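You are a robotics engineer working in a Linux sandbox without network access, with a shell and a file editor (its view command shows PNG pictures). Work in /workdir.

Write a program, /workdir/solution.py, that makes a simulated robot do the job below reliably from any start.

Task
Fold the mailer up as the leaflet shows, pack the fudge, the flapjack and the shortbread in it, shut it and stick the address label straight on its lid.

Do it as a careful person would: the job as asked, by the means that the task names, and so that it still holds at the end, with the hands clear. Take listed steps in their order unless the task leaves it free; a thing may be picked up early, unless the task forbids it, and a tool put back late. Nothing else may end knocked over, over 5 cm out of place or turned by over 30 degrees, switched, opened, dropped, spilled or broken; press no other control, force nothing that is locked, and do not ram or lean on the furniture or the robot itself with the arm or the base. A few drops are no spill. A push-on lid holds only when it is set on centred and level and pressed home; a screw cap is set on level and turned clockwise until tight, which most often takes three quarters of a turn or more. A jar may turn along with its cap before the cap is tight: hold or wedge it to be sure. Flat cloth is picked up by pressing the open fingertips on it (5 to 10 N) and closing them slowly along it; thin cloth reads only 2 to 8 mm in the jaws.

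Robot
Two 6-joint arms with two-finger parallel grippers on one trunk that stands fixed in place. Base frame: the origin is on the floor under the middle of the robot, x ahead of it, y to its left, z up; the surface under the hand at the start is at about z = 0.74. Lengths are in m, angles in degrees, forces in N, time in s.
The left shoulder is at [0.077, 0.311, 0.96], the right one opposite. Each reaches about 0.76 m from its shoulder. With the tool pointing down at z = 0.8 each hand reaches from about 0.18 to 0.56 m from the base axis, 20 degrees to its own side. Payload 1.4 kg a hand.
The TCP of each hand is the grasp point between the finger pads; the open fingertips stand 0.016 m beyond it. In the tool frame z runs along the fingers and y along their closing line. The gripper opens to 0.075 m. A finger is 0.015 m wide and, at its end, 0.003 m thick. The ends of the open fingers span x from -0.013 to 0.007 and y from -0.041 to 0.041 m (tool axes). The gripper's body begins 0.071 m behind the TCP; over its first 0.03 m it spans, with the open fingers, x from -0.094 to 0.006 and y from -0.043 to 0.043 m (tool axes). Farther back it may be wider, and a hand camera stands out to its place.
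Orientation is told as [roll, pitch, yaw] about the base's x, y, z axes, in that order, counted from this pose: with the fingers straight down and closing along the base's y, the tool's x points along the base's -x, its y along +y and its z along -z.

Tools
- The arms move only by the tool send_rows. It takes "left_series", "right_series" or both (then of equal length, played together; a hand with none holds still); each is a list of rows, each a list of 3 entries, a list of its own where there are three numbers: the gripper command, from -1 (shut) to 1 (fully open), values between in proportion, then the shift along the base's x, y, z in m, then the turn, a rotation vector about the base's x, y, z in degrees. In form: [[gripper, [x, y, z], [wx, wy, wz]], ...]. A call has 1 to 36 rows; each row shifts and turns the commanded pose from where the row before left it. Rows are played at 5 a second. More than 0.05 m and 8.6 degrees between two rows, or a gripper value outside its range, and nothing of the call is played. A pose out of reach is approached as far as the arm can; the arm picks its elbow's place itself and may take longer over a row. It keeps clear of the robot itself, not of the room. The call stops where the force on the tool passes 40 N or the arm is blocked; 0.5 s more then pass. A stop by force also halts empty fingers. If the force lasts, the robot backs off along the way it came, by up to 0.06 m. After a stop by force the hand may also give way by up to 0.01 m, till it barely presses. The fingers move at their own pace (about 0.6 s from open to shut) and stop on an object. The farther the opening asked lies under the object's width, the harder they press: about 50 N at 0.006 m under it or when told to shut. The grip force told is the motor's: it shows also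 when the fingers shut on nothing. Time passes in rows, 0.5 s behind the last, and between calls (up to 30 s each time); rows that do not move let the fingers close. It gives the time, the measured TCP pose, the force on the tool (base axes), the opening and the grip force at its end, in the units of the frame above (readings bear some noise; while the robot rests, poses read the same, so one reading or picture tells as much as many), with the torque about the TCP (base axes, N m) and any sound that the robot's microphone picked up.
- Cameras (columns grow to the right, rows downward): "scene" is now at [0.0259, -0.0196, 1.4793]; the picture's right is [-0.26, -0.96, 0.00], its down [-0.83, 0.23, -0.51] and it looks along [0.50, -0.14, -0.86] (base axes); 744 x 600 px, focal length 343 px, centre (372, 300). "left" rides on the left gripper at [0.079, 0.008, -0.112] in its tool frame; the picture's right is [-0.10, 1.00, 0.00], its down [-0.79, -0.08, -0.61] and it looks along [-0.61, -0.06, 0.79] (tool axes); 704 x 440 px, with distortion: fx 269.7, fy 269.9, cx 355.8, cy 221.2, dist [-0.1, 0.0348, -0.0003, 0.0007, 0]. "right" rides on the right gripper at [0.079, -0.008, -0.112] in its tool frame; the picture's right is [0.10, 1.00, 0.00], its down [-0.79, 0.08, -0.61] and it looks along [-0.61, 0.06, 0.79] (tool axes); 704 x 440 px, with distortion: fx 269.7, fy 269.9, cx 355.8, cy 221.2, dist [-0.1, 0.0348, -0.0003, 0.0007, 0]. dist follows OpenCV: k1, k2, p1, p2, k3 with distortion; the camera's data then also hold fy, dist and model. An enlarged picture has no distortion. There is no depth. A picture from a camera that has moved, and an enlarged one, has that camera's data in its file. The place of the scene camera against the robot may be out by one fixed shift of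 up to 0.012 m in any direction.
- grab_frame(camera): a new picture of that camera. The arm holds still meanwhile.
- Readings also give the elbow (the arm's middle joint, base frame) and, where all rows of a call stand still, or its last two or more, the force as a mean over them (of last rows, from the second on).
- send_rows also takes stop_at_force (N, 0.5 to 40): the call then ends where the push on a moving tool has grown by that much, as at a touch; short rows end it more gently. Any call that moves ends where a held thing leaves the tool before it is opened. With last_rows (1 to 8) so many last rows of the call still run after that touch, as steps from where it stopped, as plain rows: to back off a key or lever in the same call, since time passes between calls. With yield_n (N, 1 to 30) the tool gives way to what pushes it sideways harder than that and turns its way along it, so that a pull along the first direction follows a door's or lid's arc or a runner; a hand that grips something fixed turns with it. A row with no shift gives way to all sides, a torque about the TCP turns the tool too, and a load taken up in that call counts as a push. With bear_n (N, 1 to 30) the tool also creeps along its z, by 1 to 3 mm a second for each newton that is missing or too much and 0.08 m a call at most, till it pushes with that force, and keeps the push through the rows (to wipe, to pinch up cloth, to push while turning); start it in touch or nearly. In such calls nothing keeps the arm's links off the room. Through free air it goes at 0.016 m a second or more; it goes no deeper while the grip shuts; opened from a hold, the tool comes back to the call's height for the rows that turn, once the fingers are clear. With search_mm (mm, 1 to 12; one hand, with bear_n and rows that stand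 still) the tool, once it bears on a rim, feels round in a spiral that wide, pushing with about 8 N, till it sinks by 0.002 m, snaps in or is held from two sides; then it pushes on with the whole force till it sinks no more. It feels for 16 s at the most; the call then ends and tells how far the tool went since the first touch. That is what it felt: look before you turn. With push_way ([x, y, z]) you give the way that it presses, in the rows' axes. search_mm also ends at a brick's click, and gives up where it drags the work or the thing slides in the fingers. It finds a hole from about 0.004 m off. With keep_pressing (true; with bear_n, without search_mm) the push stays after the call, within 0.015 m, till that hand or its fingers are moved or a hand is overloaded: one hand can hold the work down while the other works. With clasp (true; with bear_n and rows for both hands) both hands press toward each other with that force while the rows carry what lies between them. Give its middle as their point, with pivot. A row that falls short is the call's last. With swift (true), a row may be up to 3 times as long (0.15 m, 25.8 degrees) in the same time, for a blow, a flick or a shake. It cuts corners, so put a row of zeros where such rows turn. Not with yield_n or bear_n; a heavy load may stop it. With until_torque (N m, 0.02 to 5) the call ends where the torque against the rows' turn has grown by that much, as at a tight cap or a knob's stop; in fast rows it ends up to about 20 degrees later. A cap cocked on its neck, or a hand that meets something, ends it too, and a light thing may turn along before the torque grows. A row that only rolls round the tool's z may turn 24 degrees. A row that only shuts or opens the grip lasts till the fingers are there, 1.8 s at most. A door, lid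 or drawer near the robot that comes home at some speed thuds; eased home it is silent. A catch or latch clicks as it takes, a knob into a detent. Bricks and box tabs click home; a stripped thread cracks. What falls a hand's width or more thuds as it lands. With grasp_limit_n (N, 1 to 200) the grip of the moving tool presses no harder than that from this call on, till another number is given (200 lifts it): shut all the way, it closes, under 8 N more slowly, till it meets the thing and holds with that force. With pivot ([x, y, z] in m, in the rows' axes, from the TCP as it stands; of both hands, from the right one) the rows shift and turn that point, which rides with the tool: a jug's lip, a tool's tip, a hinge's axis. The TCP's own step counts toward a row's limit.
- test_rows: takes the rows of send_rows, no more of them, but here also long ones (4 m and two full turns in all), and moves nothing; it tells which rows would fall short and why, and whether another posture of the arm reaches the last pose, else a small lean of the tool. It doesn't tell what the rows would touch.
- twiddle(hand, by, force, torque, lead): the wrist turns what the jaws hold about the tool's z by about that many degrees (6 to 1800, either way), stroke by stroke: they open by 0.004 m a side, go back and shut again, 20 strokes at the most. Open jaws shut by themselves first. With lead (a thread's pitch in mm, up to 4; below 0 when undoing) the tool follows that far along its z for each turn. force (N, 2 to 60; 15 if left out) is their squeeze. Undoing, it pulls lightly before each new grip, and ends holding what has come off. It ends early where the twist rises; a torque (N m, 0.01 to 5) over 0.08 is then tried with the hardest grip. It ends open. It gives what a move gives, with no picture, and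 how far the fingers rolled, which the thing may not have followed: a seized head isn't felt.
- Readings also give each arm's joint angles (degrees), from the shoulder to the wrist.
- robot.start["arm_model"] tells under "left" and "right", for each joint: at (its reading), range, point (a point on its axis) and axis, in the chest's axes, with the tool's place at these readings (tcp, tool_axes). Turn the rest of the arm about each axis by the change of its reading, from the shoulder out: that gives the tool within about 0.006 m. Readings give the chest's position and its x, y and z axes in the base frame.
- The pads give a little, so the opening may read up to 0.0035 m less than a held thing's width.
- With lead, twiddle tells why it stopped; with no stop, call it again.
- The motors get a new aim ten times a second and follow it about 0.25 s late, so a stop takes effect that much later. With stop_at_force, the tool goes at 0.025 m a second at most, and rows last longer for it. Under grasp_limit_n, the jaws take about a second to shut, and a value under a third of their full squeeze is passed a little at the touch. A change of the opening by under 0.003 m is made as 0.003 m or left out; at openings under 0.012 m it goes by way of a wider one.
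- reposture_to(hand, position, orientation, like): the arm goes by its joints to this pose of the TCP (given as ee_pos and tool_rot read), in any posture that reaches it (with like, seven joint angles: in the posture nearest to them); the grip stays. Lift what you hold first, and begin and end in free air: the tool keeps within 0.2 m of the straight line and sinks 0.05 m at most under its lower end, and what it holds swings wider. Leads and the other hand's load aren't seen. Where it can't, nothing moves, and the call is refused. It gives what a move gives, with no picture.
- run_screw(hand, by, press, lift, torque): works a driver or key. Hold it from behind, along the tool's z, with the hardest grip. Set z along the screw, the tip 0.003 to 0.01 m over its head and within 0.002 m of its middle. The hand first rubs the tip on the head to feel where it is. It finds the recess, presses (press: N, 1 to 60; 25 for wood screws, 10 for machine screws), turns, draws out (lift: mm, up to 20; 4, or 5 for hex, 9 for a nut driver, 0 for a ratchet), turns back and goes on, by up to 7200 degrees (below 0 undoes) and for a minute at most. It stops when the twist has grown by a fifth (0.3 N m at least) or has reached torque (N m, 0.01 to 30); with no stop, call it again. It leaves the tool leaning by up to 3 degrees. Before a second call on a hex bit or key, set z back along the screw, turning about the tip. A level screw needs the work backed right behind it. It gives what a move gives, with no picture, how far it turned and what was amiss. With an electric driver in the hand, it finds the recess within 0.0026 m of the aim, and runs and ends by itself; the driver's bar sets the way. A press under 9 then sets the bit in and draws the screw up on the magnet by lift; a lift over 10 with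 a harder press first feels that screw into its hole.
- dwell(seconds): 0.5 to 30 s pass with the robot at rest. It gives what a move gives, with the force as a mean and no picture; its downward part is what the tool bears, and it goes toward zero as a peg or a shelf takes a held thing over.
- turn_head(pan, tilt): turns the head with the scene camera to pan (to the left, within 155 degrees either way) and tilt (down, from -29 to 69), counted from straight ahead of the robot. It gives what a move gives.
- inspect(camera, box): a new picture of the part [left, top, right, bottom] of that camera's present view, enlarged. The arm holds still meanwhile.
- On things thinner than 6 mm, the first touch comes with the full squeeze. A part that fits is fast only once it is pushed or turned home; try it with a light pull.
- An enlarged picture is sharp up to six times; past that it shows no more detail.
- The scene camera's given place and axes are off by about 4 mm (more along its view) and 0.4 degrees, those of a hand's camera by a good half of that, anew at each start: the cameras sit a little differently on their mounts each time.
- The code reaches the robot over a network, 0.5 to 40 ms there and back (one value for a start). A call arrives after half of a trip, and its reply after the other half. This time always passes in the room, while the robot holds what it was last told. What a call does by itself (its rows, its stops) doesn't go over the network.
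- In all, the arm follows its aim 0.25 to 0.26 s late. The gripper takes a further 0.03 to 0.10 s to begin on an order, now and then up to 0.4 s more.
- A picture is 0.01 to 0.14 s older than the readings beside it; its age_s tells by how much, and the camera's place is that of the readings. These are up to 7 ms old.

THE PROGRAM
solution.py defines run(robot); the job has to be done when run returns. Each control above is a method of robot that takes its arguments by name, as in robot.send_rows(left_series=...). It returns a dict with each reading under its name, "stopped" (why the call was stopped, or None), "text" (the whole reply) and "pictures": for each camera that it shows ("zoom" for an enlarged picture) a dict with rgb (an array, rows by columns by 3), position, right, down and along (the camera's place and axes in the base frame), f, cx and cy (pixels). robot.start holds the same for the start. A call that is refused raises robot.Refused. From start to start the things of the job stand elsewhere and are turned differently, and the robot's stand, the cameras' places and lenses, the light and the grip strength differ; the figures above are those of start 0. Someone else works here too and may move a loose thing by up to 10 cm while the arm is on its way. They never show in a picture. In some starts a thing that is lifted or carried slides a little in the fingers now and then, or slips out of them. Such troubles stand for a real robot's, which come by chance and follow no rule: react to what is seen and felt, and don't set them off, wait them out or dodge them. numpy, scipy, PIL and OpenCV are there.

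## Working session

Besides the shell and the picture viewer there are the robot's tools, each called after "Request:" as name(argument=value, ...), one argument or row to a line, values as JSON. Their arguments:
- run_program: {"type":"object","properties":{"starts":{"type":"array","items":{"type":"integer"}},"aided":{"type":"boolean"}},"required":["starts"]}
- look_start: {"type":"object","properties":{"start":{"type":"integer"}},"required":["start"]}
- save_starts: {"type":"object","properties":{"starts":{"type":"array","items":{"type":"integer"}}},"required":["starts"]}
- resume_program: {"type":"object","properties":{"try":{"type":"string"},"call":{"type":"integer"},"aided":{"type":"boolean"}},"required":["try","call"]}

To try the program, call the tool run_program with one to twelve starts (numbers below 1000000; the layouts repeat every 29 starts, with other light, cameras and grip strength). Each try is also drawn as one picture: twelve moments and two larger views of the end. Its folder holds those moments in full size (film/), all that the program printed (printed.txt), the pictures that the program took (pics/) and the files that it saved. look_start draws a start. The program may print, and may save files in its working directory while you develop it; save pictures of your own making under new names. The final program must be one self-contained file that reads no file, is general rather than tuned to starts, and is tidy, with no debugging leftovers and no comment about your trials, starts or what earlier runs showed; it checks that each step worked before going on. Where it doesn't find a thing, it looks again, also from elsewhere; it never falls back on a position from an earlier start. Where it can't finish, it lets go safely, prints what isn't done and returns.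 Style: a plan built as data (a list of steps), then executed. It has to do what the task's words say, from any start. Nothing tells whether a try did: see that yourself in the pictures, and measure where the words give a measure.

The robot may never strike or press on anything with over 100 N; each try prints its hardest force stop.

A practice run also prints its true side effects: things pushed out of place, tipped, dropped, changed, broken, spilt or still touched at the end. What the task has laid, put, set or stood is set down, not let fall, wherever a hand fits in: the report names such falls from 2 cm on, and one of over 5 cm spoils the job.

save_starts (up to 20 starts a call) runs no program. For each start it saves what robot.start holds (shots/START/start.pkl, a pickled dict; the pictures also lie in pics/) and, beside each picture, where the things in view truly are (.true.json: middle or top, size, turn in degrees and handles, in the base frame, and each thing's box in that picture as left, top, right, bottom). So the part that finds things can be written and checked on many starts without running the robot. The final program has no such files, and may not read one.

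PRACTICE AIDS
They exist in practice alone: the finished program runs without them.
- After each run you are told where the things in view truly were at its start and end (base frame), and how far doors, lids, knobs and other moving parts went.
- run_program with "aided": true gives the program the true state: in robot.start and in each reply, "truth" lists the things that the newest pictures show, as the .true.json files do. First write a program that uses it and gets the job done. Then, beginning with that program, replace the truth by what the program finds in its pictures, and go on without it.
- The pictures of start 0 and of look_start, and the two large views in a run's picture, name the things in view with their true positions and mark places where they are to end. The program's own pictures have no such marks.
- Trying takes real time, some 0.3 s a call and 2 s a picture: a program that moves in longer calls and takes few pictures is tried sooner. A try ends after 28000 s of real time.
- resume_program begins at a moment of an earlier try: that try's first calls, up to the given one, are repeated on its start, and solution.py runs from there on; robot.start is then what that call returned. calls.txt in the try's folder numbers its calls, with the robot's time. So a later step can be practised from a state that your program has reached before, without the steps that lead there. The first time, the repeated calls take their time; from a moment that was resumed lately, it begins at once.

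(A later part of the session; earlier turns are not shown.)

```bash
cd /workdir && cat src/d_job.py
```

```text
WORK_X = 368
WALL = 68.7
LID, FLAP = 131, 249.4


def finger(hand, width):
    """The tip of the finger that faces the lid, when the hand stands over the front wall with its camera outward."""
    return V(-2, -SIDE[hand] * (width / 2 + 1.5), 16)


class Job(Rig):
    def survey(self):
        self.park()
        self.take(self.robot.turn_head(pan=0, tilt=60))
        self.find_blank(ez=10, wx=.4, wy=.4)
        self.calibrate()
        self.park()
        self.find_blank()

    def square_up(self, y=None):
        """Drags the flat mailer, under two fingertips, to where both hands reach it."""
        goal = dict(x=WORK_X, y=self.box['y'] if y is None else y, yaw=-90)
        hand = 'left' if self.box['y'] + goal['y'] > 0 else 'right'
        s = SIDE[hand]
        on = Aim(V(s * 40, max(-60, 300 - min(self.box['x'], WORK_X)), CARD), axes(-Z, s * X), OPEN)
        there = self.frame.into(Frame(dict(FLAT, **goal)).out(on))
        drag = 5 * unit(there.point - on.point) * min(1, norm(there.point - on.point) / 10)
        self.move({hand: [on.moved(70 * Z), on.moved(15 * Z)]})
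        self.move({hand: [on, on._replace(force=-7 * Z), on._replace(force=-14 * Z)]}, step=10, rest=1)
        self.move({hand: [on._replace(force=drag - 14 * Z), there._replace(force=drag - 14 * Z)]}, step=12, turn=3, rest=1)
        self.move({hand: [there._replace(force=-14 * Z), there._replace(force=-7 * Z), there, there.moved(15 * Z), there.moved(80 * Z)]})
        self.park(hand)
        self.find_blank()

    def raise_front(self, hand='right'):
        """Pinches the front wall from its crease to its edge and tips it up, stroke by stroke."""
        s = SIDE[hand]
        upright = axes(-Z, s * X)

        def pinch(tilt, width, press=12, jaws=None):
            return Aim(V(s * 50, FRONT + 2.3, CARD), spin(X, -tilt) @ upright, width if jaws is None else jaws, finger(hand, width), -press * Z)

        self.move({hand: [pinch(-2, OPEN, 0).moved(70 * Z), pinch(-2, OPEN, 0).moved(14 * Z)]})
        self.settle(hand)
        self.move({hand: [pinch(-2, OPEN, 0), pinch(-2, OPEN, 7), pinch(-2, OPEN)]}, step=7, rest=1)
        angle = 0
        for _ in range(2):
            self.move({hand: [pinch(-2, WALL * cos(angle) + 1, jaws=0)]}, rest=4, grasp_limit_n=9)
            self.peek(hand)
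            span = self.arm[hand].width
            self.arm[hand].aim = self.arm[hand].aim._replace(width=0)
            self.move({hand: [pinch(50, span, jaws=0)]}, turn=5, rest=1)
            self.peek(hand)
            self.move({hand: [pinch(35, span, jaws=0), pinch(35, OPEN), pinch(35, OPEN), pinch(-2, OPEN)]})
            self.peek(hand)
            angle += 29
        self.move({hand: [pinch(0, w) for w in np.linspace(OPEN, CARD, 10)]}, rest=3, grasp_limit_n=25)
        self.peek(hand)
        self.move({hand: [pinch(0, CARD, 3, 0), pinch(20, CARD, 3, 0)]}, turn=5, rest=1)
        self.peek(hand)
        self.move({hand: [pinch(0, CARD, 3, 0), pinch(0, CARD, 0, 30), pinch(0, CARD, 0, 30), pinch(0, CARD, 0, 30).moved(100 * Z)]})
        self.park(hand)
        self.box['front'] = 88.
        self.look(front=20, fearL=5, fearR=5)

    def grip_front(self, hand, x=70, z=10, lean=32):
        """Sets one fingertip in the front crease and closes the other on the wall, which stands it upright."""
        s = SIDE[hand]
        R = spin(X, -3) @ spin(Y, s * lean) @ axes(-Z, s * X)

        def pinch(width, gap=0):
            return Aim(V(s * x, FRONT + 3 + gap, z), R, width, finger(hand, max(width, CARD)))

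        wide = min(WALL * cos(self.box['front']) + 22, OPEN)
        self.move({hand: [pinch(wide, 5).moved((130 - z) * Z), pinch(wide, 5).moved((80 - z) * Z)]})
        self.move({hand: [pinch(wide, 5)] + [pinch(width) for width in np.arange(wide - 12, 4, -7)] + [pinch(0)]}, step=25, rest=2, grasp_limit_n=200)
        if not 1 < self.arm[hand].width < 5:
            raise Trouble('the front wall is not in the jaws')
        self.box['front'] = 93.
        self.attach(hand, 'front')
        self.box['front'] = 90.
        self.move({hand: [self.carry(hand)]})

    def slide(self, hand, **place):
        """Draws the mailer over the table by the wall in that hand."""
        start, end = self.carry(hand), self.carry(hand, **place)
        self.move({hand: [start.moved(8 * Z), end.moved(8 * Z), end]}, step=25, turn=4, rest=1)
        self.box.update(place)
        self.shift((self.now(hand).point - self.aim(hand).point) * V(1, 1, 0))

    def fold_back(self, hand='right'):
        """Pins the back wall to the table, and swings the base over it by the front wall."""
        other, s = OTHER[hand], SIDE[hand]
        self.grip_front(hand, lean=25)
        self.slide(hand, x=308)

        def swing(up, wall, across, along):
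            force = across * V(0, sin(up), cos(up)) + along * V(0, cos(up), -sin(up))
            return self.carry(hand, pitch=-up, front=wall - up).moved(2 * BACK * V(0, 1 - cos(up), sin(up)), force=force)

        pin = Aim(V(-s * 70, BACK + 56, CARD), spin(X, -12) @ spin(Y, -s * 25) @ axes(-Z, -s * X))
        self.move({other: [pin.moved(90 * Z), pin.moved(15 * Z)]})
        self.move({other: [pin, pin._replace(force=-14 * Z)]}, step=8, rest=1)
        self.move({hand: [swing(up, 90 + up / 8, 2 + up / 30, 1) for up in (15, 30, 45, 60, 75, 93)]}, step=20, rest=1)
        self.insist(hand, Y)
        across = self.aim(hand).force[1]
        self.move({hand: [swing(93, 101, across, 12)]}, rest=1)
        self.peek()
        self.move({other: [pin, pin.moved(V(-s * 20, 10, 30)), pin.moved(V(-s * 120, 10, 130))]})
        self.move({hand: [swing(up, 102, across, along) for up, along in ((102, 10), (115, 7), (128, 5), (140, 5))]}, step=20, rest=1)
        self.wait(10)
        self.move({hand: [swing(up, 90 + up / 12, across, along) for up, across, along in ((125, 2.5, 3), (105, 1.5, 3), (85, 0, 2), (60, 0, 0), (40, 0, 0), (20, 0, 0), (0, 0, 0))]}, step=20, rest=1)
        self.box.update(back=65.)
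        self.slide(hand, x=WORK_X)
        self.park(other)
        self.look(back=6, lid=3, front=3, bearL=5, bearR=5)

    def let_go(self, hand, back=100):
        """Opens the jaws and draws them off along the fingers."""
        free = self.aim(hand)._replace(width=30, force=np.zeros(3))
        self.move({hand: [free]}, rest=1)
        self.move({hand: [free.moved(-back * free.R[:, 2])]})
        self.grips.pop(hand, None)

    def set_back(self, hand='left'):
        """Bends the back wall nearly flat onto the base by its ear, so that it stays upright afterwards."""
        s, other = SIDE[hand], OTHER[hand]
        ear = 'bear' + 'LR'[s > 0]
        grip = Aim(V(s * 130, BACK + 44, CARD / 2), axes(V(-s * cos(55), -sin(55), 0), Y))

        def bend(wall, kink=0, force=0):
            return self.on(ear, grip, back=wall, **{ear: -kink}).about(TIP - 20 * Z)._replace(force=-force * Z)

        self.slide(other, x=375, yaw=-90)
        astride = bend(self.box['back'] + 7)._replace(width=40)
        self.move({hand: [astride.moved(V(s * 90, 0, 70)), astride.moved(-45 * astride.R[:, 2])]})
        self.settle(hand)
        self.move({hand: [astride, astride._replace(width=0)]}, step=15, rest=1, grasp_limit_n=200)
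        self.let_go(other)
        self.park(other)
        arc = (80, 0, 4), (100, 0, 6), (120, 0, 8), (138, 14, 12), (147, 34, 16), (155, 54, 19)
        self.move({hand: [bend(*each) for each in arc]}, turn=5, rest=1)
        self.peek()
        self.insist(hand, -Z, 2, 6)
        self.wait(5)
        self.wait(5)
        self.peek()
        self.move({hand: [bend(wall, kink, force / 2) for wall, kink, force in arc[-2:1:-1]] + [bend(105), bend(90)]}, turn=5, rest=1)
        self.peek()
        self.let_go(hand, 60)
        self.box.update(back=90., front=40., bearR=-25.)
        self.look(back=6, lid=3, front=15, bearL=5, bearR=8)

    def fold_ear(self, hand, wall):
        """Pushes an ear well past square with the shut fingers."""
        s, toward = SIDE[hand], 1 if wall == 'front' else -1
        name = wall[0] + 'ear' + 'LR'[s > 0]

        def push(angle, off=5, force=0):
            face = self.on(name, Aim(V(s * 140, -toward * (BACK + 32), -off), np.eye(3), force=force * Z), **{name: angle})
            if wall == 'front':
                return face._replace(R=spin(Y, s * 38) @ axes(-Z, s * X))
            return face._replace(R=spin(Z, -s * .4 * angle) @ spin(Y, s * 42) @ axes(-Z, -Y))

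        first = int(min(self.box[name], 0))
        start = push(first, 22)
        self.move({hand: [start.moved(V(s * 70, 0, 90)), start.moved(V(s * 30, 0, 30)), start]})
        self.move({hand: [push(angle, force=.5 + angle / 100) for angle in np.linspace(first, 144 if wall == 'back' else 134, 13)]}, rest=1)
        self.wait(4)
        self.move({hand: [push(angle, off) for angle, off in ((130, 5), (110, 8), (90, 14), (80, 24))]})
        self.move({hand: [self.aim(hand).moved(V(s * 50, -30 * (wall == 'back'), 70))]})
        self.box[name] = 80.

    def draw_back_up(self, hand):
        """Draws the back wall upright by its folded ear."""
        grip = Aim(V(SIDE[hand] * 97, BACK + 31, 33), axes(V(0, -cos(46), -sin(46)), Z))
        astride = self.on('back', grip, back=78).moved(SIDE[hand] * 4 * X, width=42)
        self.move({hand: [astride.moved(-70 * astride.R[:, 2]), astride]})
        self.move({hand: [self.on('back', grip, back=78)]}, rest=2, grasp_limit_n=200)
        self.move({hand: [self.on('back', grip, back=angle) for angle in (84, 96)]}, turn=4, rest=2)
        self.move({hand: [self.on('back', grip, back=88)]})
        self.let_go(hand, 70)

    def roll_side(self, hand):
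        """Lifts a side wall, rolls it over the ears and squeezes its tabs into the slots."""
        s, other = SIDE[hand], OTHER[hand]

        def tip(x, z, lean, width=0, push=(0, 0), y=-20):
            R = spin(X, 15) @ spin(Y, s * lean) @ axes(-Z, -Y)
            return Aim(V(s * x, y, z), R, width, V(-2, np.sign(R[0, 1]) * -s * (width / 2 + 1.5), 16), V(-s * push[0], 0, push[1]))

        self.move({other: [self.carry(other, roll=-s * 10).moved((98 * sin(10) + 2) * Z)], hand: [tip(266, 90, 40)]})
        self.move({hand: [tip(259, 20, 40), tip(225, 16, 42)]}, step=20)
        self.peek()
        self.move({hand: [tip(217, 52, 48)], other: [self.carry(other)]}, step=15)

        def astride(z, width, inward, down, lean=0):
            aim = tip(101, z, lean, width, (inward, -down))
            return aim._replace(at=aim.at * V(1, -1, 1) + np.sign(aim.at[1]) * 1.5 * Y)

        def braced(force):
            return [self.carry(other)._replace(force=s * force * X)]

        self.move({hand: [tip(185, 80, 48, 20, (1, 1)), tip(140, 98, 40, 50, (2.5, .5)), tip(92, 108, 25, 70, (4, 0)),
                          tip(68, 100, 18, 70, (5, -3)), tip(52, 84, 14, 66, (5, -6)), tip(50, 68, 12, 62, (4, -7))], other: braced(2)}, step=12, rest=1)
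        self.peek()
        self.move({hand: [astride(54, 46, 8, 8, 8), astride(42, 40, 8, 10, 3)], other: braced(4)}, step=6, rest=1)
        self.peek()
        self.move({hand: [astride(28, 32, 8, 10, 2), astride(24, 20, 8, 7, 2)]}, step=6, rest=1)
        self.peek()
        shut = astride(27, 9, 0, 0)._replace(width=0)
        self.move({hand: [shut], other: braced(0)}, rest=4, grasp_limit_n=200)
        self.peek()
        self.move({hand: [shut]}, rest=3, grasp_limit_n=12)
        for force in (8, 16, 22, 28):
            self.move({hand: [shut._replace(force=-force * Z)]}, rest=2)
        self.move({hand: [shut]}, grasp_limit_n=200)
        self.let_go(hand, 70)
        self.seat(hand)

    def seat(self, hand):
        """Presses on the rolled wall's ridge till its tabs click into the slots."""
        s, side = SIDE[hand], 'LR'[SIDE[hand] > 0]
        ridge = Aim(V(s * 93, -12, 71), axes(-Z, s * X), 40)
        self.move({hand: [ridge.moved(V(s * 10, -10, 28)), ridge.moved(12 * Z)]})
        self.move({hand: [ridge._replace(force=-force * Z) for force in (0, 7, 14, 21)]}, step=8, rest=3)
        self.move({hand: [ridge, ridge.moved(V(s * 10, -10, 40))]})
        self.box.update({name + side: 90. for name in ('fear', 'bear', 'outer', 'top', 'inner')})

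    def change_hands(self, hand, **place):
        """Passes the front wall to this hand, which takes it clear of the finished side."""
        self.let_go(OTHER[hand])
        self.park()
        self.box['front'] = 82.
        self.look(front=5, back=5)
        self.grip_front(hand, 50, 40, 40)
        self.slide(hand, **place)

    # ------------------------------------------------------------ packing
    def stand_aside(self, hand):
        self.move({hand: [Aim(V(SIDE[hand] * 500, 210, 230), axes(-Z, V(SIDE[hand], -1, 0)))]}, ROOM)

    def locate(self, name):
        """The middle of a sweet and the way of its long side, from the scene camera."""
        wide = find_sweet(self.scene(), name, V(440, 270), 330, TABLE + BOARD)
        close = wide and find_sweet(self.zoom(wide[0], 130), name, wide[0], 90, TABLE + BOARD)
        if not close:
            raise Trouble(f'the {name} is not to be seen')
        return close[:2]

    def pinch_for(self, middle, way):
        """An aim astride a sweet that leans along it, as it must to fit in the mailer later; None if it is out of reach."""
        way = way * np.sign(way[1])
        for lean in (0, 4, -4, 8, -8):
            for end in (1, -1):
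                R = spin(way, -lean) @ axes(-Z * cos(30) - end * way * sin(30), end * way)
                aim = self.frame.into(Aim(middle, R, 72))
                if self.reaches('left', aim) and self.reaches('left', aim.moved(70 * Z)):
                    return aim

    def pick(self, name):
        hand = 'left'
        middle, way = self.locate(name)
        for _ in range(3):
            grip = self.pinch_for(middle, way)
            self.move({hand: [grip.moved(130 * Z), grip.moved(65 * Z)]}, rest=1)
            seen = find_sweet(self.hand_view(hand), name, middle, 170, TABLE + BOARD)
            log('   seen', seen, middle, way)
            if not seen:
                raise Trouble(f'the {name} is not under the hand')
            moved = norm(seen[0] - middle) > 12 or abs(seen[1] @ way) < cos(10)
            middle, way = seen[:2]
            if not moved:
                break
        grip = self.pinch_for(middle, way)
        self.move({hand: [grip.moved(25 * Z)]})
        self.settle(hand)
        self.move({hand: [grip, grip.moved(-16 * Z)]}, step=10, rest=1)
        floor = self.now(hand).point[2]
        grip = grip.moved((floor + 5 - grip.point[2]) * Z)
        self.move({hand: [grip.moved(4 * Z), grip]})
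        self.move({hand: [grip._replace(width=0)]}, rest=3, grasp_limit_n=GRIP)
        self.grips[hand] = self.now(hand).point[2] - floor
        self.move({hand: [grip.moved(120 * Z, width=0)]})

    def put(self, x, drop=0):
        hand = 'left'
        inside = Aim(V(x, 3, CARD + self.grips.pop(hand) + drop), axes(V(0, sin(30), -cos(30)), -Y))
        self.move({hand: [inside.moved(V(-190 - x, -30, 120)), inside.moved(V(0, -10, 105)), inside.moved(80 * Z)]})
        self.settle(hand)
        self.peek(hand)
        self.move({hand: [inside.moved(25 * Z), inside.moved(-2 * Z)]}, step=15, rest=1)
        self.move({hand: [inside._replace(width=54)]}, rest=2)
        self.move({hand: [inside.moved(25 * Z, width=54)]}, step=12)

    def spread(self):
        hand = 'left'
        inside = Aim(V(0, 3, 8), axes(V(0, sin(30), -cos(30)), -Y))
        self.move({hand: [inside.moved(25 * Z)]}, rest=2)
        self.settle(hand)
        self.move({hand: [inside]}, step=10, rest=1, grasp_limit_n=200)
        self.move({hand: [inside._replace(width=width) for width in (12, 22, 32, 40, 46)]}, rest=1)
        self.move({hand: [inside.moved(25 * Z, width=44)]}, step=12)

    def leave_box(self):
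        above = self.aim('left')
        self.move({'left': [above.moved(V(0, -10, 70)), above.moved(V(-190, -30, 100))]})
        self.stand_aside('left')

    # ------------------------------------------------------------ shutting
    def fold_flap(self, hand):
        """Takes the tuck flap by its faces and tips it past square, bearing down on the lid so that the mailer stays put."""
        s = SIDE[hand]
        upright = 90 - self.box['back']

        def hold(angle, lid=0, width=0, force=0):
            return self.on('flap', Aim(V(s * 22, FLAP + 44, CARD / 2), axes(V(-s * sin(33), -cos(33), 0), s * X), width), lid=upright + lid, flap=angle)._replace(force=-force * Z)

        astride = hold(16, self.box['lid'] - upright, 50).moved(12 * Y)
        self.move({hand: [astride.moved(V(s * 70, -50, 70)), astride.moved(-45 * astride.R[:, 2])]})
        self.settle(hand)
        self.move({hand: [astride, astride.moved(-6 * Y, width=28), hold(12, 4)]}, step=12, rest=2, grasp_limit_n=200)
        self.move({hand: [hold(35, 0, 0, 3), hold(60, -3, 0, 5), hold(80, -6, 0, 5), hold(98, -10, 0, 5)]}, turn=5, rest=1)
        self.wait(6)
        self.move({hand: [hold(78, -4, 0, 3), hold(56), hold(56, 0, 24), hold(56, 0, 24)]})
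        free = self.aim(hand)
        self.move({hand: [free.moved(-35 * free.R[:, 2]), free.moved(V(s * 120, -40, 50))]})
        self.box.update(lid=upright + 2, flap=53.)

    def wing_grip(self, hand, angle, lid=0, width=0):
        s = SIDE[hand]
        wing = 'wing' + 'LR'[s > 0]
        aim = Aim(V(s * 127, LID + 78, CARD / 2), axes(V(-s * cos(37), -sin(37), 0), -Y), width, force=angle / 60 * Z * (width == 0))
        return self.on(wing, aim, **{wing: angle, 'lid': 90 - self.box['back'] + lid})

    def tuck_wings(self):
        """Turns both wings in at once, so that the mailer itself is not turned, and leads the lid down by them till they are inside."""
        def both(*steps):
            return {hand: [self.wing_grip(hand, *step) for step in steps] for hand in SIDE}

        astride = both((8, self.box['lid'] + self.box['back'] - 90, 44))
        self.move({hand: [aim.moved(-back * aim.R[:, 2]) for back in (90, 50)] for hand, (aim,) in astride.items()})
        self.settle(*SIDE)
        self.move({hand: [aim, aim._replace(width=0)] for hand, (aim,) in astride.items()}, step=15, rest=2, grasp_limit_n=200)
        self.move(both((25,), (45,), (65,), (80,), (93,)), turn=5, rest=1)
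        self.move(both((93, 12), (92, 24), (91, 33)), step=6, turn=4, rest=1)
        self.box.update(wingL=89., wingR=89., lid=31.)

    def leave_wing(self, hand):
        s, free = SIDE[hand], self.aim(hand)._replace(width=13, force=np.zeros(3))
        clear = free.moved(-34 * free.R[:, 2] + s * 3 * X)
        self.move({hand: [free]}, rest=2)
        self.move({hand: [clear]}, step=15)
        self.move({hand: [clear.moved(V(s * 90, 10, 60), R=spin(Z, s * 45) @ spin(X, -30) @ clear.R)]})

    def tuck_flap(self, hand):
        """Folds the flap with one fingertip, and with the other on the lid lowers the flap's edge behind the front wall."""
        s = SIDE[hand]

        def spot(panel, reach, lid, flap=0):
            return self.on(panel, Aim(V(s * 8, FLAP + reach, 0), np.eye(3)), lid=lid, flap=flap).point

        def bracket(point, tilt, width, ahead, down, finger=1):
            return Aim(point, spin(X, tilt) @ spin(Y, s * 20) @ axes(-Z, s * X), width, V(-2, finger * s * width / 2, 18), V(0, ahead, -down))

        def fold(lid, flap, ahead=0, down=0):
            return bracket(spot('flap', 49, lid, flap), max(lid - 42, -5), 66, ahead, down)

        def press(lid, tilt, width, down):
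            return bracket(spot('lid', -60, lid), tilt, width, 0, down, -1)

        def bear(lid, down=0):
            return bracket(spot('flap', 12, lid, 52 + 2 * down), 0, 30, 0, down)

        self.leave_wing(hand)
        self.look(lid=4, flap=8)
        above = bear(self.box['lid'])
        self.move({hand: [above.moved(V(s * 150, -20, 50)), above.moved(V(0, -10, 40)), above.moved(12 * Z)]})
        self.settle(hand)
        self.move({hand: [above, bear(32, 2.5)]}, step=6, rest=1)
        self.leave_wing(OTHER[hand])
        for each in (35, 4), (42, 4), (50, 3):
            self.move({hand: [bear(*each)]}, step=5, rest=1)
            self.peek()
        self.insist(hand, -Z, 3, 4)
        self.move({hand: [bear(40), bear(36).moved(25 * Z), bear(36).moved(V(s * 150, -20, 50))]}, step=25)
        self.box['lid'] = 40.
        self.look(lid=6, flap=8)
        self.save('stable')
        lid, flap = self.box['lid'], self.box['flap']
        above = fold(lid, flap)
        self.move({hand: [above.moved(45 * Z), above.moved(14 * Z)]})
        self.settle(hand)
        self.move({hand: [above]}, step=6)
        for each in (lid + 1, 75, 0, 2), (lid + 2, 92, .8, 2.5), (lid + 3, 103, 1.5, 2.8), (lid + 5, 112, 2, 3), (52, 113, 1.5, 3), (58, 113, 1.5, 3), (64, 113, 1.5, 3):
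            self.move({hand: [fold(*each)]}, step=5, rest=1)
            self.peek()
        for each in (68, 16, 71, 4), (73, 9, 75, 5), (80, 3, 75, 7):
            self.move({hand: [press(*each)]}, step=5, turn=4, rest=1)
            self.peek()
        self.move({hand: [press(92, 0, 75, 10)]}, step=5, rest=1)
        self.wait(10)
        self.move({hand: [self.aim(hand)._replace(force=np.zeros(3)), self.aim(hand).moved(60 * Z, force=np.zeros(3))]}, step=15)
        self.box.update(lid=88., flap=88.)

    def press_lid(self, hand, to=92, seconds=10):
        s = SIDE[hand]

        def press(lid, force=0):
            return self.on('lid', Aim(V(s * 10, FLAP - 22, 0), np.eye(3), force=force * Z), lid=lid)._replace(R=spin(X, 5) @ spin(Y, s * 30) @ axes(-Z, s * X))

        lid = self.box['lid']
        self.move({hand: [press(lid - 15).moved(V(s * 70, -20, 50)), press(lid - 15).moved(25 * Z), press(lid - 10)]})
        self.move({hand: [press(angle, angle / 18 + 5 * (angle > 85)) for angle in np.linspace(lid, to, 7)]}, step=8, rest=1)
        self.peek()
        self.wait(seconds)
        self.move({hand: [press(to - 4), press(to - 18), press(to - 18).moved(V(s * 60, -20, 50))]})
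        self.box.update(lid=min(to, 90.))

    # ------------------------------------------------------------ the label
    def label_grip(self, y, z, pitch, slant, camera, width=0):
        """An aim for the tip of the lower finger, in the frame of a label that lies level."""
        R = spin(X, -pitch) @ axes(V(-sin(slant), cos(slant), 0), camera * X)
        return Aim(V(0, y, z), R, width, V(-2, -np.sign(R[2, 1]) * width / 2, 16))

    def take_label(self):
        hand, top = 'right', FEEDER[2]
        self.stand_aside(hand)
        found = find_label(self.scene(), V(410, -410), 260, TABLE + top)
        found = find_label(self.zoom(found.middle, 130), found.middle, 110, TABLE + top)
        log('label', found, self.robot.T.get('address label'))
        style = 45, 15, -1

        def place(found):
            return Frame(dict(FLAT, x=found.middle[0], y=found.middle[1], yaw=atan(*found.way[1::-1]) - 90))

        self.move({hand: [self.label_grip(-70, top + 90, *style, 36), self.label_grip(-70, top + 20, *style, 36)]}, place(found), rest=1)
        seen = find_label(self.hand_view(hand), found.middle, 110, TABLE + top)
        log('label', seen)
        feeder = place(seen or found)
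        self.move({hand: [self.label_grip(-68, top - 17, *style, 36)]}, feeder)
        self.settle(hand)
        self.robot.grab_frame(camera=hand)
        self.move({hand: [self.label_grip(-32, top - 17, *style, 36)]}, feeder, step=12, rest=1)
        self.settle(hand)
        self.robot.grab_frame(camera=hand)
        self.move({hand: [self.label_grip(-30, top, *style, 36)]}, feeder, step=6, rest=1)
        self.robot.grab_frame(camera=hand)
        self.move({hand: [self.label_grip(-30, top, *style, width) for width in (30, 24, 18, 12, 0)]}, feeder, rest=2, grasp_limit_n=200)
        self.robot.grab_frame(camera=hand)
        self.move({hand: [self.label_grip(-22, top + 22, *style)]}, feeder, step=6, rest=1)
        self.robot.grab_frame(camera=hand)
        self.move({hand: [self.label_grip(-12, top + 48, *style), self.label_grip(-12, top + 70, *style)]}, feeder, step=6, rest=1)
        self.robot.grab_frame(camera=hand)
        self.move({hand: [self.label_grip(-12, top + 110, *style)]}, feeder)
        self.move({hand: [self.label_grip(-30, 170, *style).moved(20 * X)]}, rest=1)
        self.robot.grab_frame(camera=hand)
        self.peek()
```

```bash
cd /workdir && cat src/b_vis.py src/dev.py mk lg2
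```

```text
# ---------------------------------------------------------------- the mailer's shape
CARD = 3.0
TABLE = 740.0
FRONT, BACK = -61.3, 61.3


def mirrored(half):
    return half + [(-x, y) for x, y in reversed(half)]


def blank_panels():
    """name: (parent, hinge point, direction from the hinge outward, outline), all as the blank lies flat."""
    notch = [(10 * cos(a), -130 + 10 * sin(a)) for a in (0, 30, 60, 80)]
    corner = [(62.3 + 20 * cos(a), 292 + 20 * sin(a)) for a in (0, 30, 60, 90)]
    panels = {
        'base': (None, (0, 0), (0, 1), mirrored([(98.3, -61.3), (98.3, 61.3)])),
        'front': ('base', (0, -61.3), (0, -1), mirrored([(95, -61.3), (95, -130)] + notch)),
        'back': ('base', (0, 61.3), (0, 1), mirrored([(95, 61.3), (95, 131)])),
        'lid': ('back', (0, 131), (0, 1), mirrored([(86.8, 131), (86.8, 249.4)])),
        'flap': ('lid', (0, 249.4), (0, 1), mirrored([(82.3, 249.4)] + corner)),
    }
    ear = [(95, 128.5), (130.6, 124.5), (152.9, 112), (152.9, 67), (149.4, 63.5), (95, 63.5)]
    wing = [(86.8, 242.5), (146.8, 221), (146.8, 183.5), (134, 165), (121.6, 149.3), (106.7, 138), (94.3, 134), (86.8, 134)]
    for side, s in (('R', 1), ('L', -1)):
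        for name, parent, x, outline in (
                ('fear', 'front', 95, [(u, -v) for u, v in ear]), ('bear', 'back', 95, ear), ('wing', 'lid', 86.8, wing),
                ('outer', 'base', 98.3, [(98.3, -62.5), (167.3, -62.5), (167.3, 62.5), (98.3, 62.5)]),
                ('top', 'outer' + side, 167.3, [(167.3, -61), (174.2, -61), (174.2, 61), (167.3, 61)]),
                ('inner', 'top' + side, 174.2, [(174.2, -58.8), (241.5, -55.8), (241.5, 55.8), (174.2, 58.8)])):
            panels[name + side] = (parent, (s * x, 0), (s, 0), [(s * u, v) for u, v in outline])
    return panels


PANELS = blank_panels()
NAMES = list(PANELS)
FLAT = dict.fromkeys(NAMES[1:] + ['z', 'roll', 'pitch'], 0.)
SLOTS = [[(sx * x, sy * y) for x, y in ((89.4, 19.6), (94.3, 19.6), (94.3, 44.9), (89.4, 44.9))] for sx in (1, -1) for sy in (1, -1)]


def panel_masks():
    masks = np.zeros((len(NAMES), 700, 700), np.uint8)
    for mask, name in zip(masks, NAMES):
        cv2.fillPoly(mask, [np.int32((np.array(PANELS[name][3]) + 350) * 16)], 1, shift=4)
    return masks


MASKS = panel_masks()


def edge_samples(step=7.0):
    """Points on the cut edges and creases: panel, place on the flat blank, outward normal, and the crease's child panel (-1: cut)."""
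    rows = []
    for k, name in enumerate(NAMES):
        for hole, outline in enumerate([PANELS[name][3]] + (SLOTS if name == 'base' else [])):
            outline = np.array(outline, float)
            sense = np.sign(cv2.contourArea(np.float32(outline), True)) * (-1 if hole else 1)
            for a, b in zip(outline, np.roll(outline, -1, 0)):
                length = np.linalg.norm(b - a)
                normal = sense * V(b[1] - a[1], a[0] - b[0]) / length
                count = max(1, round(length / step))
                for u in (np.arange(count) + .5) / count:
                    p = a + u * (b - a)
                    x, y = np.int32(np.round(p + normal * 1.5 + 350))
                    joined = [j for j in np.flatnonzero(MASKS[:, y, x]) if j != k and not hole
                              and (PANELS[NAMES[j]][0] == name or PANELS[name][0] == NAMES[j])]
                    rows.append((k, *p, *normal, max(joined[0], k) if joined else -1))
    rows = np.array(rows)
    zero = np.zeros((len(rows), 1))
    return rows[:, 0].astype(int), np.c_[rows[:, 1:3], zero], np.c_[rows[:, 3:5], zero], rows[:, 5].astype(int)


EDGE_PANEL, EDGE_POINT, EDGE_NORMAL, EDGE_CREASE = edge_samples()


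def place_panels(box):
    """Rotation and shift of every panel in the base frame. A box is its place, its roll, its pitch on the front crease and its crease angles."""
    turn, pitch = spin(Z, box['yaw']) @ spin(Y, box['roll']), spin(X, box['pitch'])
    Rs, ts = [turn @ pitch], [V(box['x'], box['y'], TABLE + box['z']) + turn @ (Z * CARD / 2 + (Y - pitch @ Y) * FRONT)]
    for name in NAMES[1:]:
        parent, (hx, hy), (ox, oy), _ = PANELS[name]
        j, hinge, fold = NAMES.index(parent), V(hx, hy, 0), spin((oy, -ox, 0), box[name])
        Rs.append(Rs[j] @ fold)
        ts.append(ts[j] + Rs[j] @ (hinge - fold @ hinge))
    return np.array(Rs), np.array(ts)


def first_hit(Rs, ts, eye, rays):
    """Distance along each ray to the nearest panel, and that panel."""
    e = np.einsum('kji,kj->ki', Rs, eye - ts)[:, None]
    d = np.einsum('kji,nj->kni', Rs, rays)
    far = -e[..., 2] / np.where(abs(d[..., 2]) < 1e-6, 1e-6, d[..., 2])
    xy = np.clip(np.round(e[..., :2] + far[..., None] * d[..., :2] + 350), 0, 699).astype(int)
    far[(far < 0) | (MASKS[np.arange(len(Rs))[:, None], xy[..., 1], xy[..., 0]] == 0)] = np.inf
    return far.min(0), far.argmin(0)


# ---------------------------------------------------------------- pictures
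class View:
    """A picture with its camera; lengths in mm."""

    def __init__(self, pic):
        self.eye = np.array(pic['position']) * 1e3
        u, _, w = np.linalg.svd(np.array([pic['right'], pic['down'], pic['along']], float))
        self.R = u @ w
        self.f = V(pic['f'], pic.get('fy') or pic['f'])
        self.centre = V(pic['cx'], pic['cy']) - .5
        self.dist = pic['dist'] if pic.get('dist') is not None else [0] * 5
        self.rgb = np.asarray(pic['rgb'])
        c = np.log(cv2.GaussianBlur(np.float32(self.rgb), (0, 0), .7) + 6)
        self.light, self.warm = c @ np.float32([.35, .5, .15]), c[..., 0] - c[..., 2]

    def project(self, points, shift=np.zeros(6)):
        d = (points - self.eye - shift[:3]) @ (self.R @ Rw(shift[3:]).T).T
        z = np.maximum(d[..., 2], 1)
        x, y = np.clip(d[..., 0] / z, -5, 5), np.clip(d[..., 1] / z, -5, 5)
        k1, k2, p1, p2, k3 = self.dist
        r2 = x * x + y * y
        s = 1 + r2 * (k1 + r2 * (k2 + r2 * k3))
        return np.stack([x * s + 2 * p1 * x * y + p2 * (r2 + 2 * x * x), y * s + p1 * (r2 + 2 * y * y) + 2 * p2 * x * y], -1) * self.f + self.centre

    def move(self, shift):
        self.eye, self.R = self.eye + shift[:3], self.R @ Rw(shift[3:]).T

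    def inside(self, uv, margin=4):
        return (uv > margin).all(-1) & (uv < V(*self.rgb.shape[1::-1]) - margin - 1).all(-1)

    def sample(self, image, uv):
        uv = np.float32(uv).reshape(len(uv), -1, 2)
        return cv2.remap(image, uv[..., 0], uv[..., 1], cv2.INTER_LINEAR, borderMode=cv2.BORDER_REPLICATE)


def visible_edges(view, box):
    """The edge samples that the view can see: index, place on the panel, and what sort of mark each makes."""
    Rs, ts = place_panels(box)
    R, t = Rs[EDGE_PANEL], ts[EDGE_PANEL]
    p = np.einsum('nij,nj->ni', R, EDGE_POINT) + t
    out = np.einsum('nij,nj->ni', R, EDGE_NORMAL)
    ray = p - view.eye
    far = np.linalg.norm(ray, axis=1)
    ray /= far[:, None]
    across = np.cross(np.cross(R[:, :, 2], out), ray)
    across *= (np.sign((across * out).sum(1)) / np.linalg.norm(across, axis=1).clip(1e-6))[:, None]
    bend = np.array([0] + [abs(box[n]) for n in NAMES[1:]] + [999])[EDGE_CREASE]
    front = np.sign(-(ray * R[:, :, 2]).sum(1))
    lift = np.where(bend == 999, np.sign((across * R[:, :, 2]).sum(1)), front) * CARD / 2
    inner_far, inner = first_hit(Rs, ts, view.eye, ray - across * (2 / far)[:, None])
    outer_far, _ = first_hit(Rs, ts, view.eye, ray + across * (4 / far)[:, None])
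    good = (inner == EDGE_PANEL) & np.isfinite(inner_far) & (abs((ray * R[:, :, 2]).sum(1)) > .12) & view.inside(view.project(p))
    good &= (bend > 12) | (EDGE_CREASE == EDGE_PANEL)
    kind = np.where(bend <= 12, 2, np.isfinite(outer_far) * 1)
    return np.flatnonzero(good), (EDGE_POINT + lift[:, None] * Z)[good], across[good], kind[good]


def edge_evidence(view, uv, normal, kind, reach):
    """How much each place along each sample's normal looks like that sample's edge."""
    steps = np.arange(-reach - 8, reach + 9)
    along = np.c_[-normal[:, 1], normal[:, 0]]
    grid = uv[:, None, None] + steps[:, None] * normal[:, None, None] + V(-3, -1.5, 0, 1.5, 3)[:, None, None] * along[:, None, None]
    light, warm = (view.sample(image, grid).reshape(grid.shape[:3]).mean(1) for image in (view.light, view.warm))

    def mean(profile, a, b):
        return sum(profile[:, 8 + k:len(steps) - 8 + k] for k in range(a, b + 1)) / (b - a + 1)

    def soft(x):
        return x * x / (1 + x * x)

    sharp = abs(mean(light, 1, 2) - mean(light, -2, -1) - .3 * (mean(light, 4, 5) - mean(light, -5, -4)))
    tint = mean(warm, 1, 4) - mean(warm, -4, -1)
    groove = np.minimum(mean(light, 5, 7), mean(light, -7, -5)) - mean(light, -1, 1)
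    card = mean(warm, -6, -3)
    usual = np.median(card[:, reach][card[:, reach] > .25]) if (card[:, reach] > .25).any() else .5
    clear = (np.minimum(card, mean(warm, 5, 8)) > usual - .3) & (card < usual + .25)
    score = np.choose(kind[:, None], [.75 * soft(np.maximum(tint, 0) / .09) + .35 * soft(sharp / .08), .8 * soft(sharp / .07), .5 * soft(np.maximum(groove, 0) / .035)])
    raw = np.choose(kind[:, None], [np.maximum(tint, 0) / .09 + .5 * sharp / .08, sharp / .07, groove])
    peak = np.ones_like(score, bool)
    peak[:, 1:-1] = (raw[:, 1:-1] >= raw[:, :-2]) & (raw[:, 1:-1] >= raw[:, 2:])
    peak[:, [0, -1]] = False
    a, b, c = np.roll(raw, 1, 1), raw, np.roll(raw, -1, 1)
    place = steps[8:-8] + np.clip(.5 * (a - c) / np.minimum(a - 2 * b + c, -1e-9), -.5, .5)
    return score * clear * peak, place, clear[:, reach]


CAMERA = ('ex', 'ey', 'ez', 'wx', 'wy', 'wz')


def fit(view, box, slack, widths=(10, 6, 3, 1.5, 1.2)):
    """Pulls the model onto the picture's edges. slack: how far each free number may be off. Gives the box, the camera's shift, the share of edges found and each number's doubt."""
    keys, sigma = list(slack), V(*slack.values())
    x = np.zeros(len(keys))

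    def state(x):
        change = dict(zip(keys, x))
        return {k: v + change.get(k, 0) for k, v in box.items()}, V(*[change.get(k, 0) for k in CAMERA])

    def places(x, index, local):
        moved, shift = state(x)
        Rs, ts = place_panels(moved)
        return np.einsum('nij,nj->ni', Rs[EDGE_PANEL[index]], local) + ts[EDGE_PANEL[index]], shift

    for width in widths:
        moved, shift = state(x)
        seen = copy.copy(view)
        seen.move(shift)
        index, local, across, kind = visible_edges(seen, moved)
        if len(index) < 10:
            return moved, shift, 0., dict(slack)
        p, _ = places(x, index, local)
        uv = seen.project(p)
        tangent = seen.project(p + np.cross(across, p - seen.eye) / 300) - uv
        normal = np.c_[-tangent[:, 1], tangent[:, 0]] / np.linalg.norm(tangent, axis=1).clip(1e-9)[:, None]
        normal *= np.sign(((seen.project(p + across) - uv) * normal).sum(1))[:, None]
        score, place, clear = edge_evidence(view, uv, normal, kind, int(3 * width) + 2)
        J = np.array([((view.project(*places(x + e * .1, index, local)) - uv) * normal).sum(1) / .1 for e in np.eye(len(x))]).T
        dx = np.zeros(len(x))
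        for _ in range(8):
            w = score ** 2 * np.exp(-.5 * ((place - (J @ dx)[:, None]) / width) ** 2)
            total = w.sum(1)
            aim, trust = (w * place).sum(1) / (total + 1e-9), total / (total + .08)
            H = J.T @ (J * trust[:, None]) / (4 * width ** 2) + np.diag(sigma ** -2)
            dx = np.linalg.solve(H, J.T @ (trust * aim) / (4 * width ** 2) - x / sigma ** 2)
        x += dx
    return (*state(x), trust[clear].sum() / max(clear.sum(), 30), dict(zip(keys, np.sqrt(np.diag(np.linalg.inv(H))))))


def plan_view(view, image, height, step=4):
    """The picture as seen from straight above, at that height: the image, and the base-frame place of each cell."""
    places = np.stack(np.meshgrid(np.arange(60, 900, step), np.arange(-700, 700, step), [height], indexing='ij'), -1)[:, :, 0].astype(float)
    uv = view.project(places)
    return np.where(view.inside(uv, 0), view.sample(image, uv), 0), places


def search_blank(view):
    """The place and turn at which the flat blank best covers the card-coloured part of the table."""
    warm, places = plan_view(view, view.warm, TABLE + CARD)
    wood = np.percentile(warm[(warm > .35) & (abs(places[..., 1]) < 450)], 70)
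    card, table = (np.float32(np.exp(-((warm - level) / .12) ** 2)) for level in (wood - .27, wood))
    card, table = (cv2.copyMakeBorder(image, 90, 90, 90, 90, cv2.BORDER_CONSTANT) for image in (card, table))
    best = -np.inf, None
    for yaw in range(-141, -38, 3):
        shape = np.zeros((181, 181), np.float32)
        for *_, outline in PANELS.values():
            cv2.fillPoly(shape, [np.int32((np.array(outline) @ spin(Z, yaw)[:2, :2].T / 4 + 90)[:, ::-1] * 16)], 1, shift=4)
        rim = cv2.dilate(shape, np.ones((13, 13))) - shape
        score = cv2.matchTemplate(card - table, shape - 1.5 * rim, cv2.TM_CCORR)
        cell = np.unravel_index(score.argmax(), score.shape)
        if score[cell] > best[0]:
            best = score[cell], dict(FLAT, x=places[cell][0], y=places[cell][1], yaw=float(yaw))
    return best[1]


# ---------------------------------------------------------------- the sweets and the label
SWEET = V(90, 48, 16)
BOARD = 8.0
LABEL = V(90, 60, 0)
FEEDER = V(118, 120, 75)
# For each carton, the mix of log red, green and blue that sets it off from wood, card and white, and by how much.
TINTS = {'fudge': (V(1, -2, 1), .23), 'flapjack': (V(-.7, 1.7, -1), .19), 'shortbread': (V(-1, .7, .3), .37)}
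Found = namedtuple('Found', 'middle way misfit')


class Plan:
    """Part of a picture as seen from straight above, at one height."""

    def __init__(self, view, centre, radius, height, step=1.5):
        steps = np.arange(-radius, radius, step)
        self.view, self.step = view, step
        self.places = np.stack(np.meshgrid(centre[0] + steps, centre[1] + steps, [height], indexing='ij'), -1)[:, :, 0]
        uv = view.project(self.places)
        self.seen = view.inside(uv, 1) & ((self.places - view.eye) @ view.R[2] > 20)
        self.logs = np.log(cv2.GaussianBlur(view.sample(np.float32(view.rgb), uv), (0, 0), 1) + 6)
        self.wood = self.seen & (self.logs @ V(1, 0, -1) > .3)

    def over_wood(self, mix):
        """By how much each cell exceeds the table's wood in that mix of log red, green and blue."""
        return (self.logs - (np.median(self.logs[self.wood], 0) if self.wood.any() else 0)) @ mix

    def blocks(self, mask, size):
        """The patches of the mask that are outlined like a block of that size with its top at this height; the best first."""
        mask = cv2.morphologyEx(cv2.morphologyEx(np.uint8(mask & self.seen), cv2.MORPH_OPEN, np.ones((2, 2))), cv2.MORPH_CLOSE, np.ones((5, 5)))
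        directions = np.array([(cos(a), sin(a)) for a in range(0, 360, 10)])
        A, yaws = np.c_[directions, np.ones(len(directions))], np.arange(0, 180, .5)
        reaches = np.array([abs(directions @ spin(Z, yaw)[:2, :2]) @ size[:2] / 2 for yaw in yaws]).T
        top, eye, found = self.places[0, 0, 2], self.view.eye, []
        for outline in cv2.findContours(mask, cv2.RETR_EXTERNAL, cv2.CHAIN_APPROX_NONE)[0]:
            if .55 < cv2.contourArea(cv2.convexHull(outline)) * self.step ** 2 / size[0] / size[1] < 2.5:
                points = self.places[outline[:, 0, 1], outline[:, 0, 0], :2]
                foot = (eye[:2] - points.mean(0)) * size[2] / (eye[2] - top + size[2])
                rest = ((points @ directions.T).max(0) - np.maximum(directions @ foot, 0))[:, None] - reaches
                x = np.linalg.lstsq(A, rest, rcond=None)[0]
                misfit = np.hypot(np.std(rest - A @ x, 0), (x[2] + 1) / 2)
                k = misfit.argmin()
                found.append(Found(V(x[0, k], x[1, k], top - size[2] / 2), V(cos(yaws[k]), sin(yaws[k]), 0), misfit[k]))
        return sorted((each for each in found if each.misfit < 3.5), key=lambda each: each.misfit)


def find_sweet(view, name, centre, radius, floor):
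    plan, (mix, contrast) = Plan(view, centre, radius, floor + SWEET[2]), TINTS[name]
    return next(iter(plan.blocks((plan.over_wood(mix) > contrast) & (plan.logs.max(-1) > np.log(50)), SWEET)), None)


def find_label(view, centre, radius, height):
    """The white label, with its way pointing from the robot."""
    plan = Plan(view, centre, radius, height)
    for found in plan.blocks((plan.over_wood(V(-.5, 0, 1.5)) > .55) & (plan.over_wood(V(1, 0, 0)) > -.3), LABEL):
        return found._replace(way=found.way * np.sign(found.way[0]))

import json, pickle, base64, traceback, time
np.set_printoptions(precision=1, suppress=True, linewidth=220)
LOG = open('log.txt', 'a')
def log(*a): print(*a, file=LOG, flush=True)
TN={'front':'front wall','back':'back wall','lid':'lid','flap':'tuck flap'}
for S_,s_ in(('R','right'),('L','left')):
    for a_,b_ in(('fear','front ear'),('bear','back ear'),('wing','lid wing'),('outer','outer wall'),('top','wall top'),('inner','inner wall')): TN[a_+S_]=s_+' '+b_
TR={'mailer '+v:k for k,v in TN.items()}
class Spy:
    def __init__(s, robot, n=0): s.r, s.n, s.start, s.Refused, s.T, s.last, s.said = robot, n, robot.start, robot.Refused, {}, None, ''
    def __getattr__(s, name):
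        def call(**k):
            r = s.last = getattr(s.r, name)(**k); s.n += 1
            s.seen = r.get('truth') or []
            for x in s.seen: s.T[x['name']] = x
            if 'clock' in r: s.clock = r['clock']
            if 'click' in r.get('text','') or 'thud' in r.get('text',''): log(s.n,'  SOUND',[l for l in r['text'].split('\n') if 'click' in l or 'thud' in l],[k for k in r if 'ound' in k or 'hear' in k])
            if r.get('stopped'): log(s.n, '  STOP', r['stopped'][:70])
            return r
        return call
    def truth(s):
        o = []
        for x in s.seen:
            if x['name'] == 'mailer': o.append('M(%d %d %d|%g t%g)' % (*(np.array(x['centre']) * 1e3 - [0, 0, 741]).round(), x['yaw'], x['tilt']))
            elif x['name'] in TINTS and 'mailer' in s.T:
                m = s.T['mailer']; v = (np.array(x['centre']) - m['centre']) * 1e3 @ spin(Z, m['yaw'])
                if norm(v) < 150: o.append('%s(%.0f %.0f %.0f|%.0f t%g)' % (x['name'][:3], *v, (x['yaw'] - m['yaw']) % 180 - 90, x.get('tilt', 0)))
            elif x['name'] == 'address label': o.append('LAB(%d %d %d|%g t%g)' % (*(np.array(x['centre']) * 1e3).round(), x['yaw'], x['tilt']) + str(x.get('foot_top_z')))
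            elif 'now' in x and abs(x['now']) > 1.5: o.append('%s=%.0f' % (TR.get(x['name'], x['name']), x['now']))
        d = {x['name']: x for x in s.seen}
        if 'mailer back wall' not in d and 'mailer lid' in d and 'mailer' in d and abs(d['mailer lid']['now']) < 8:
            m = d['mailer']; v = (np.array(d['mailer lid']['centre']) - m['centre']) * 1e3
            o.append('back~%.0f' % atan(v[2], v @ spin(Z, m['yaw']) @ Y - BACK))
        return ' '.join(o)
def brief(b): return '(%.1f %.1f|%.1f) ' % (b['x'], b['y'], b['yaw']) + ' '.join('%s=%.0f' % (k, b[k]) for k in FLAT if abs(b[k]) > 1.5)
_fit = fit
def fit(view, box, slack, *a, **k):
    r = _fit(view, box, slack, *a, **k)
    if 'ex' not in slack: log('   fit', brief(r[0]), 'q%.2f' % r[2], ' '.join('%s~%.1f' % kv for kv in r[3].items() if kv[1] > 1.5))
    return r
class Dev(Job):
    quiet = False
    def move(s, paths, *a, **k):
        import sys
        f = sys._getframe(1); s.robot.r.tag = tag = '%s:%d' % (f.f_code.co_name, f.f_lineno)
        try: return Job.move(s, paths, *a, **k)
        finally:
            r = s.robot.last; M = s.frame.R if s.box else np.eye(3)
            extra = [l[:160] for l in r['text'].split('\n') if l and not l.startswith(('left_', 'right_', 'chest', 'head', 'stopped', 'clock', 'left joints', 'right joints'))]
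            o = []
            for h in paths:
                a = s.arm[h]; m = -a.miss()
                o.append(f"{h[0]} {m[:3] @ M}{m[3:] @ M} F{(a.force @ M).round().astype(int)} w{a.width:.1f}/{r[h + '_grasp_force']:.0f}")
                if LAG: o.append('lag%s' % np.round(arm_shape(h, *a.told)[0] - arm_shape(h, *a.read)[0], 2).tolist() + str(arm_shape(h, *a.read)[0].round().astype(int)))
            if tag.split(':')[0] not in ('park', 'calibrate') or extra or LAG: log(s.robot.n, '%.0fs' % r['clock'], tag, *o, *extra, s.robot.truth())
    def zoom(s, *a):
        v = Job.zoom(s, *a); log(s.robot.n, '  zoom', s.robot.truth()); return v
    def peek(s, cam='scene'):
        if cam == 'scene': s.zoom(s.frame.origin + s.frame.R @ V(0, 40, 40), 200)
        else: s.robot.grab_frame(camera=cam); log(s.robot.n, '  peek', s.robot.truth())
    def wait(s, t): Job.wait(s, t); log(s.robot.n, 'wait', t, s.robot.truth())
    def calibrate(s):
        Job.calibrate(s)
        log('cal', *[(a.offsets, a.mount) for a in s.arm.values()], s.scene_shift, brief(s.box))
    def save(s, name):
        d = {k: v for k, v in s.__dict__.items() if k not in ('robot', 'arm', 'overview')}
        d['arm'] = {h: dict(a.__dict__, aim=tuple(a.aim)) for h, a in s.arm.items()}
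        d['grips'] = {h: (p, tuple(a)) for h, (p, a) in s.grips.items()}
        d['overview'] = {k: v for k, v in s.overview.items() if k != 'rgb'}
        pickle.dump((s.robot.n, d), open('state_%s.pkl' % name, 'wb')); log('== saved', name, 'at call', s.robot.n, '%.0fs' % s.robot.clock)
    def load(s, blob):
        s.robot.n, d = pickle.loads(base64.b64decode(blob))
        for h, a in d.pop('arm').items(): s.arm[h].__dict__.update(a, aim=Aim(*a['aim']))
        s.__dict__.update(d); s.box = dict(FLAT, **s.box); s.grips = {h: (p, Aim(*a)) for h, (p, a) in s.grips.items()}; s.overview['rgb'] = np.zeros((600, 744, 3), np.uint8)
LAG = False
def run(robot):
    g = DEV(Spy(robot))
    try:
        if STATE: g.load(STATE)
        main(g)
    except Exception:
        import sys; e = sys.exc_info(); log('EXC', [(f.name, f.lineno) for f in traceback.extract_tb(e[2])], repr(e[1])); print(repr(e[1]))
DEV = Dev
#!/usr/bin/env python3
"""mk [RUN STATE]: builds the development solution.py, optionally from a saved state"""
import os,sys,glob,base64,pickle
st=None
if len(sys.argv)>2:
    d=glob.glob(f'/workdir/runs/{sys.argv[1]}*/state_{sys.argv[2]}.pkl')[0]; b=open(d,'rb').read(); st=base64.b64encode(b).decode(); print('resume',d.split('/')[3],pickle.loads(b)[0])
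open('/workdir/solution.py','w').write(''.join(open('/workdir/'+f).read() for f in('src/a_arm.py','src/b_vis.py','src/c_rig.py','src/d_job.py','src/dev.py',os.environ.get('E','e.py')))+'\nSTATE=%r\n'%st)
#!/bin/bash
# lg [n] [width] [run]: log of the newest run
d=$(ls -d /workdir/runs/$3* | tail -1); echo $d; tail -${1:-200} $d/log.txt | sed -E 's/(fear[LR]|bear[LR]|outer[LR]|top[LR]|inner[LR]|front|back)=(87|88|89|90|91|92|93) ?//g; s/\[ +/[/g; s/  +/ /g' | sed -E "s/(fud|fla|sho)\([^)]*\) ?//g;s/back~[0-9]*//" | grep -v -E '^[0-9]+ (zoom|wait [0-9]+) (M\([^)]*\))? *$|SOUND' | cut -c1-${2:-210}; ls $d/pics | grep png | sed 's/.png//' | tr '\n' ' '
```

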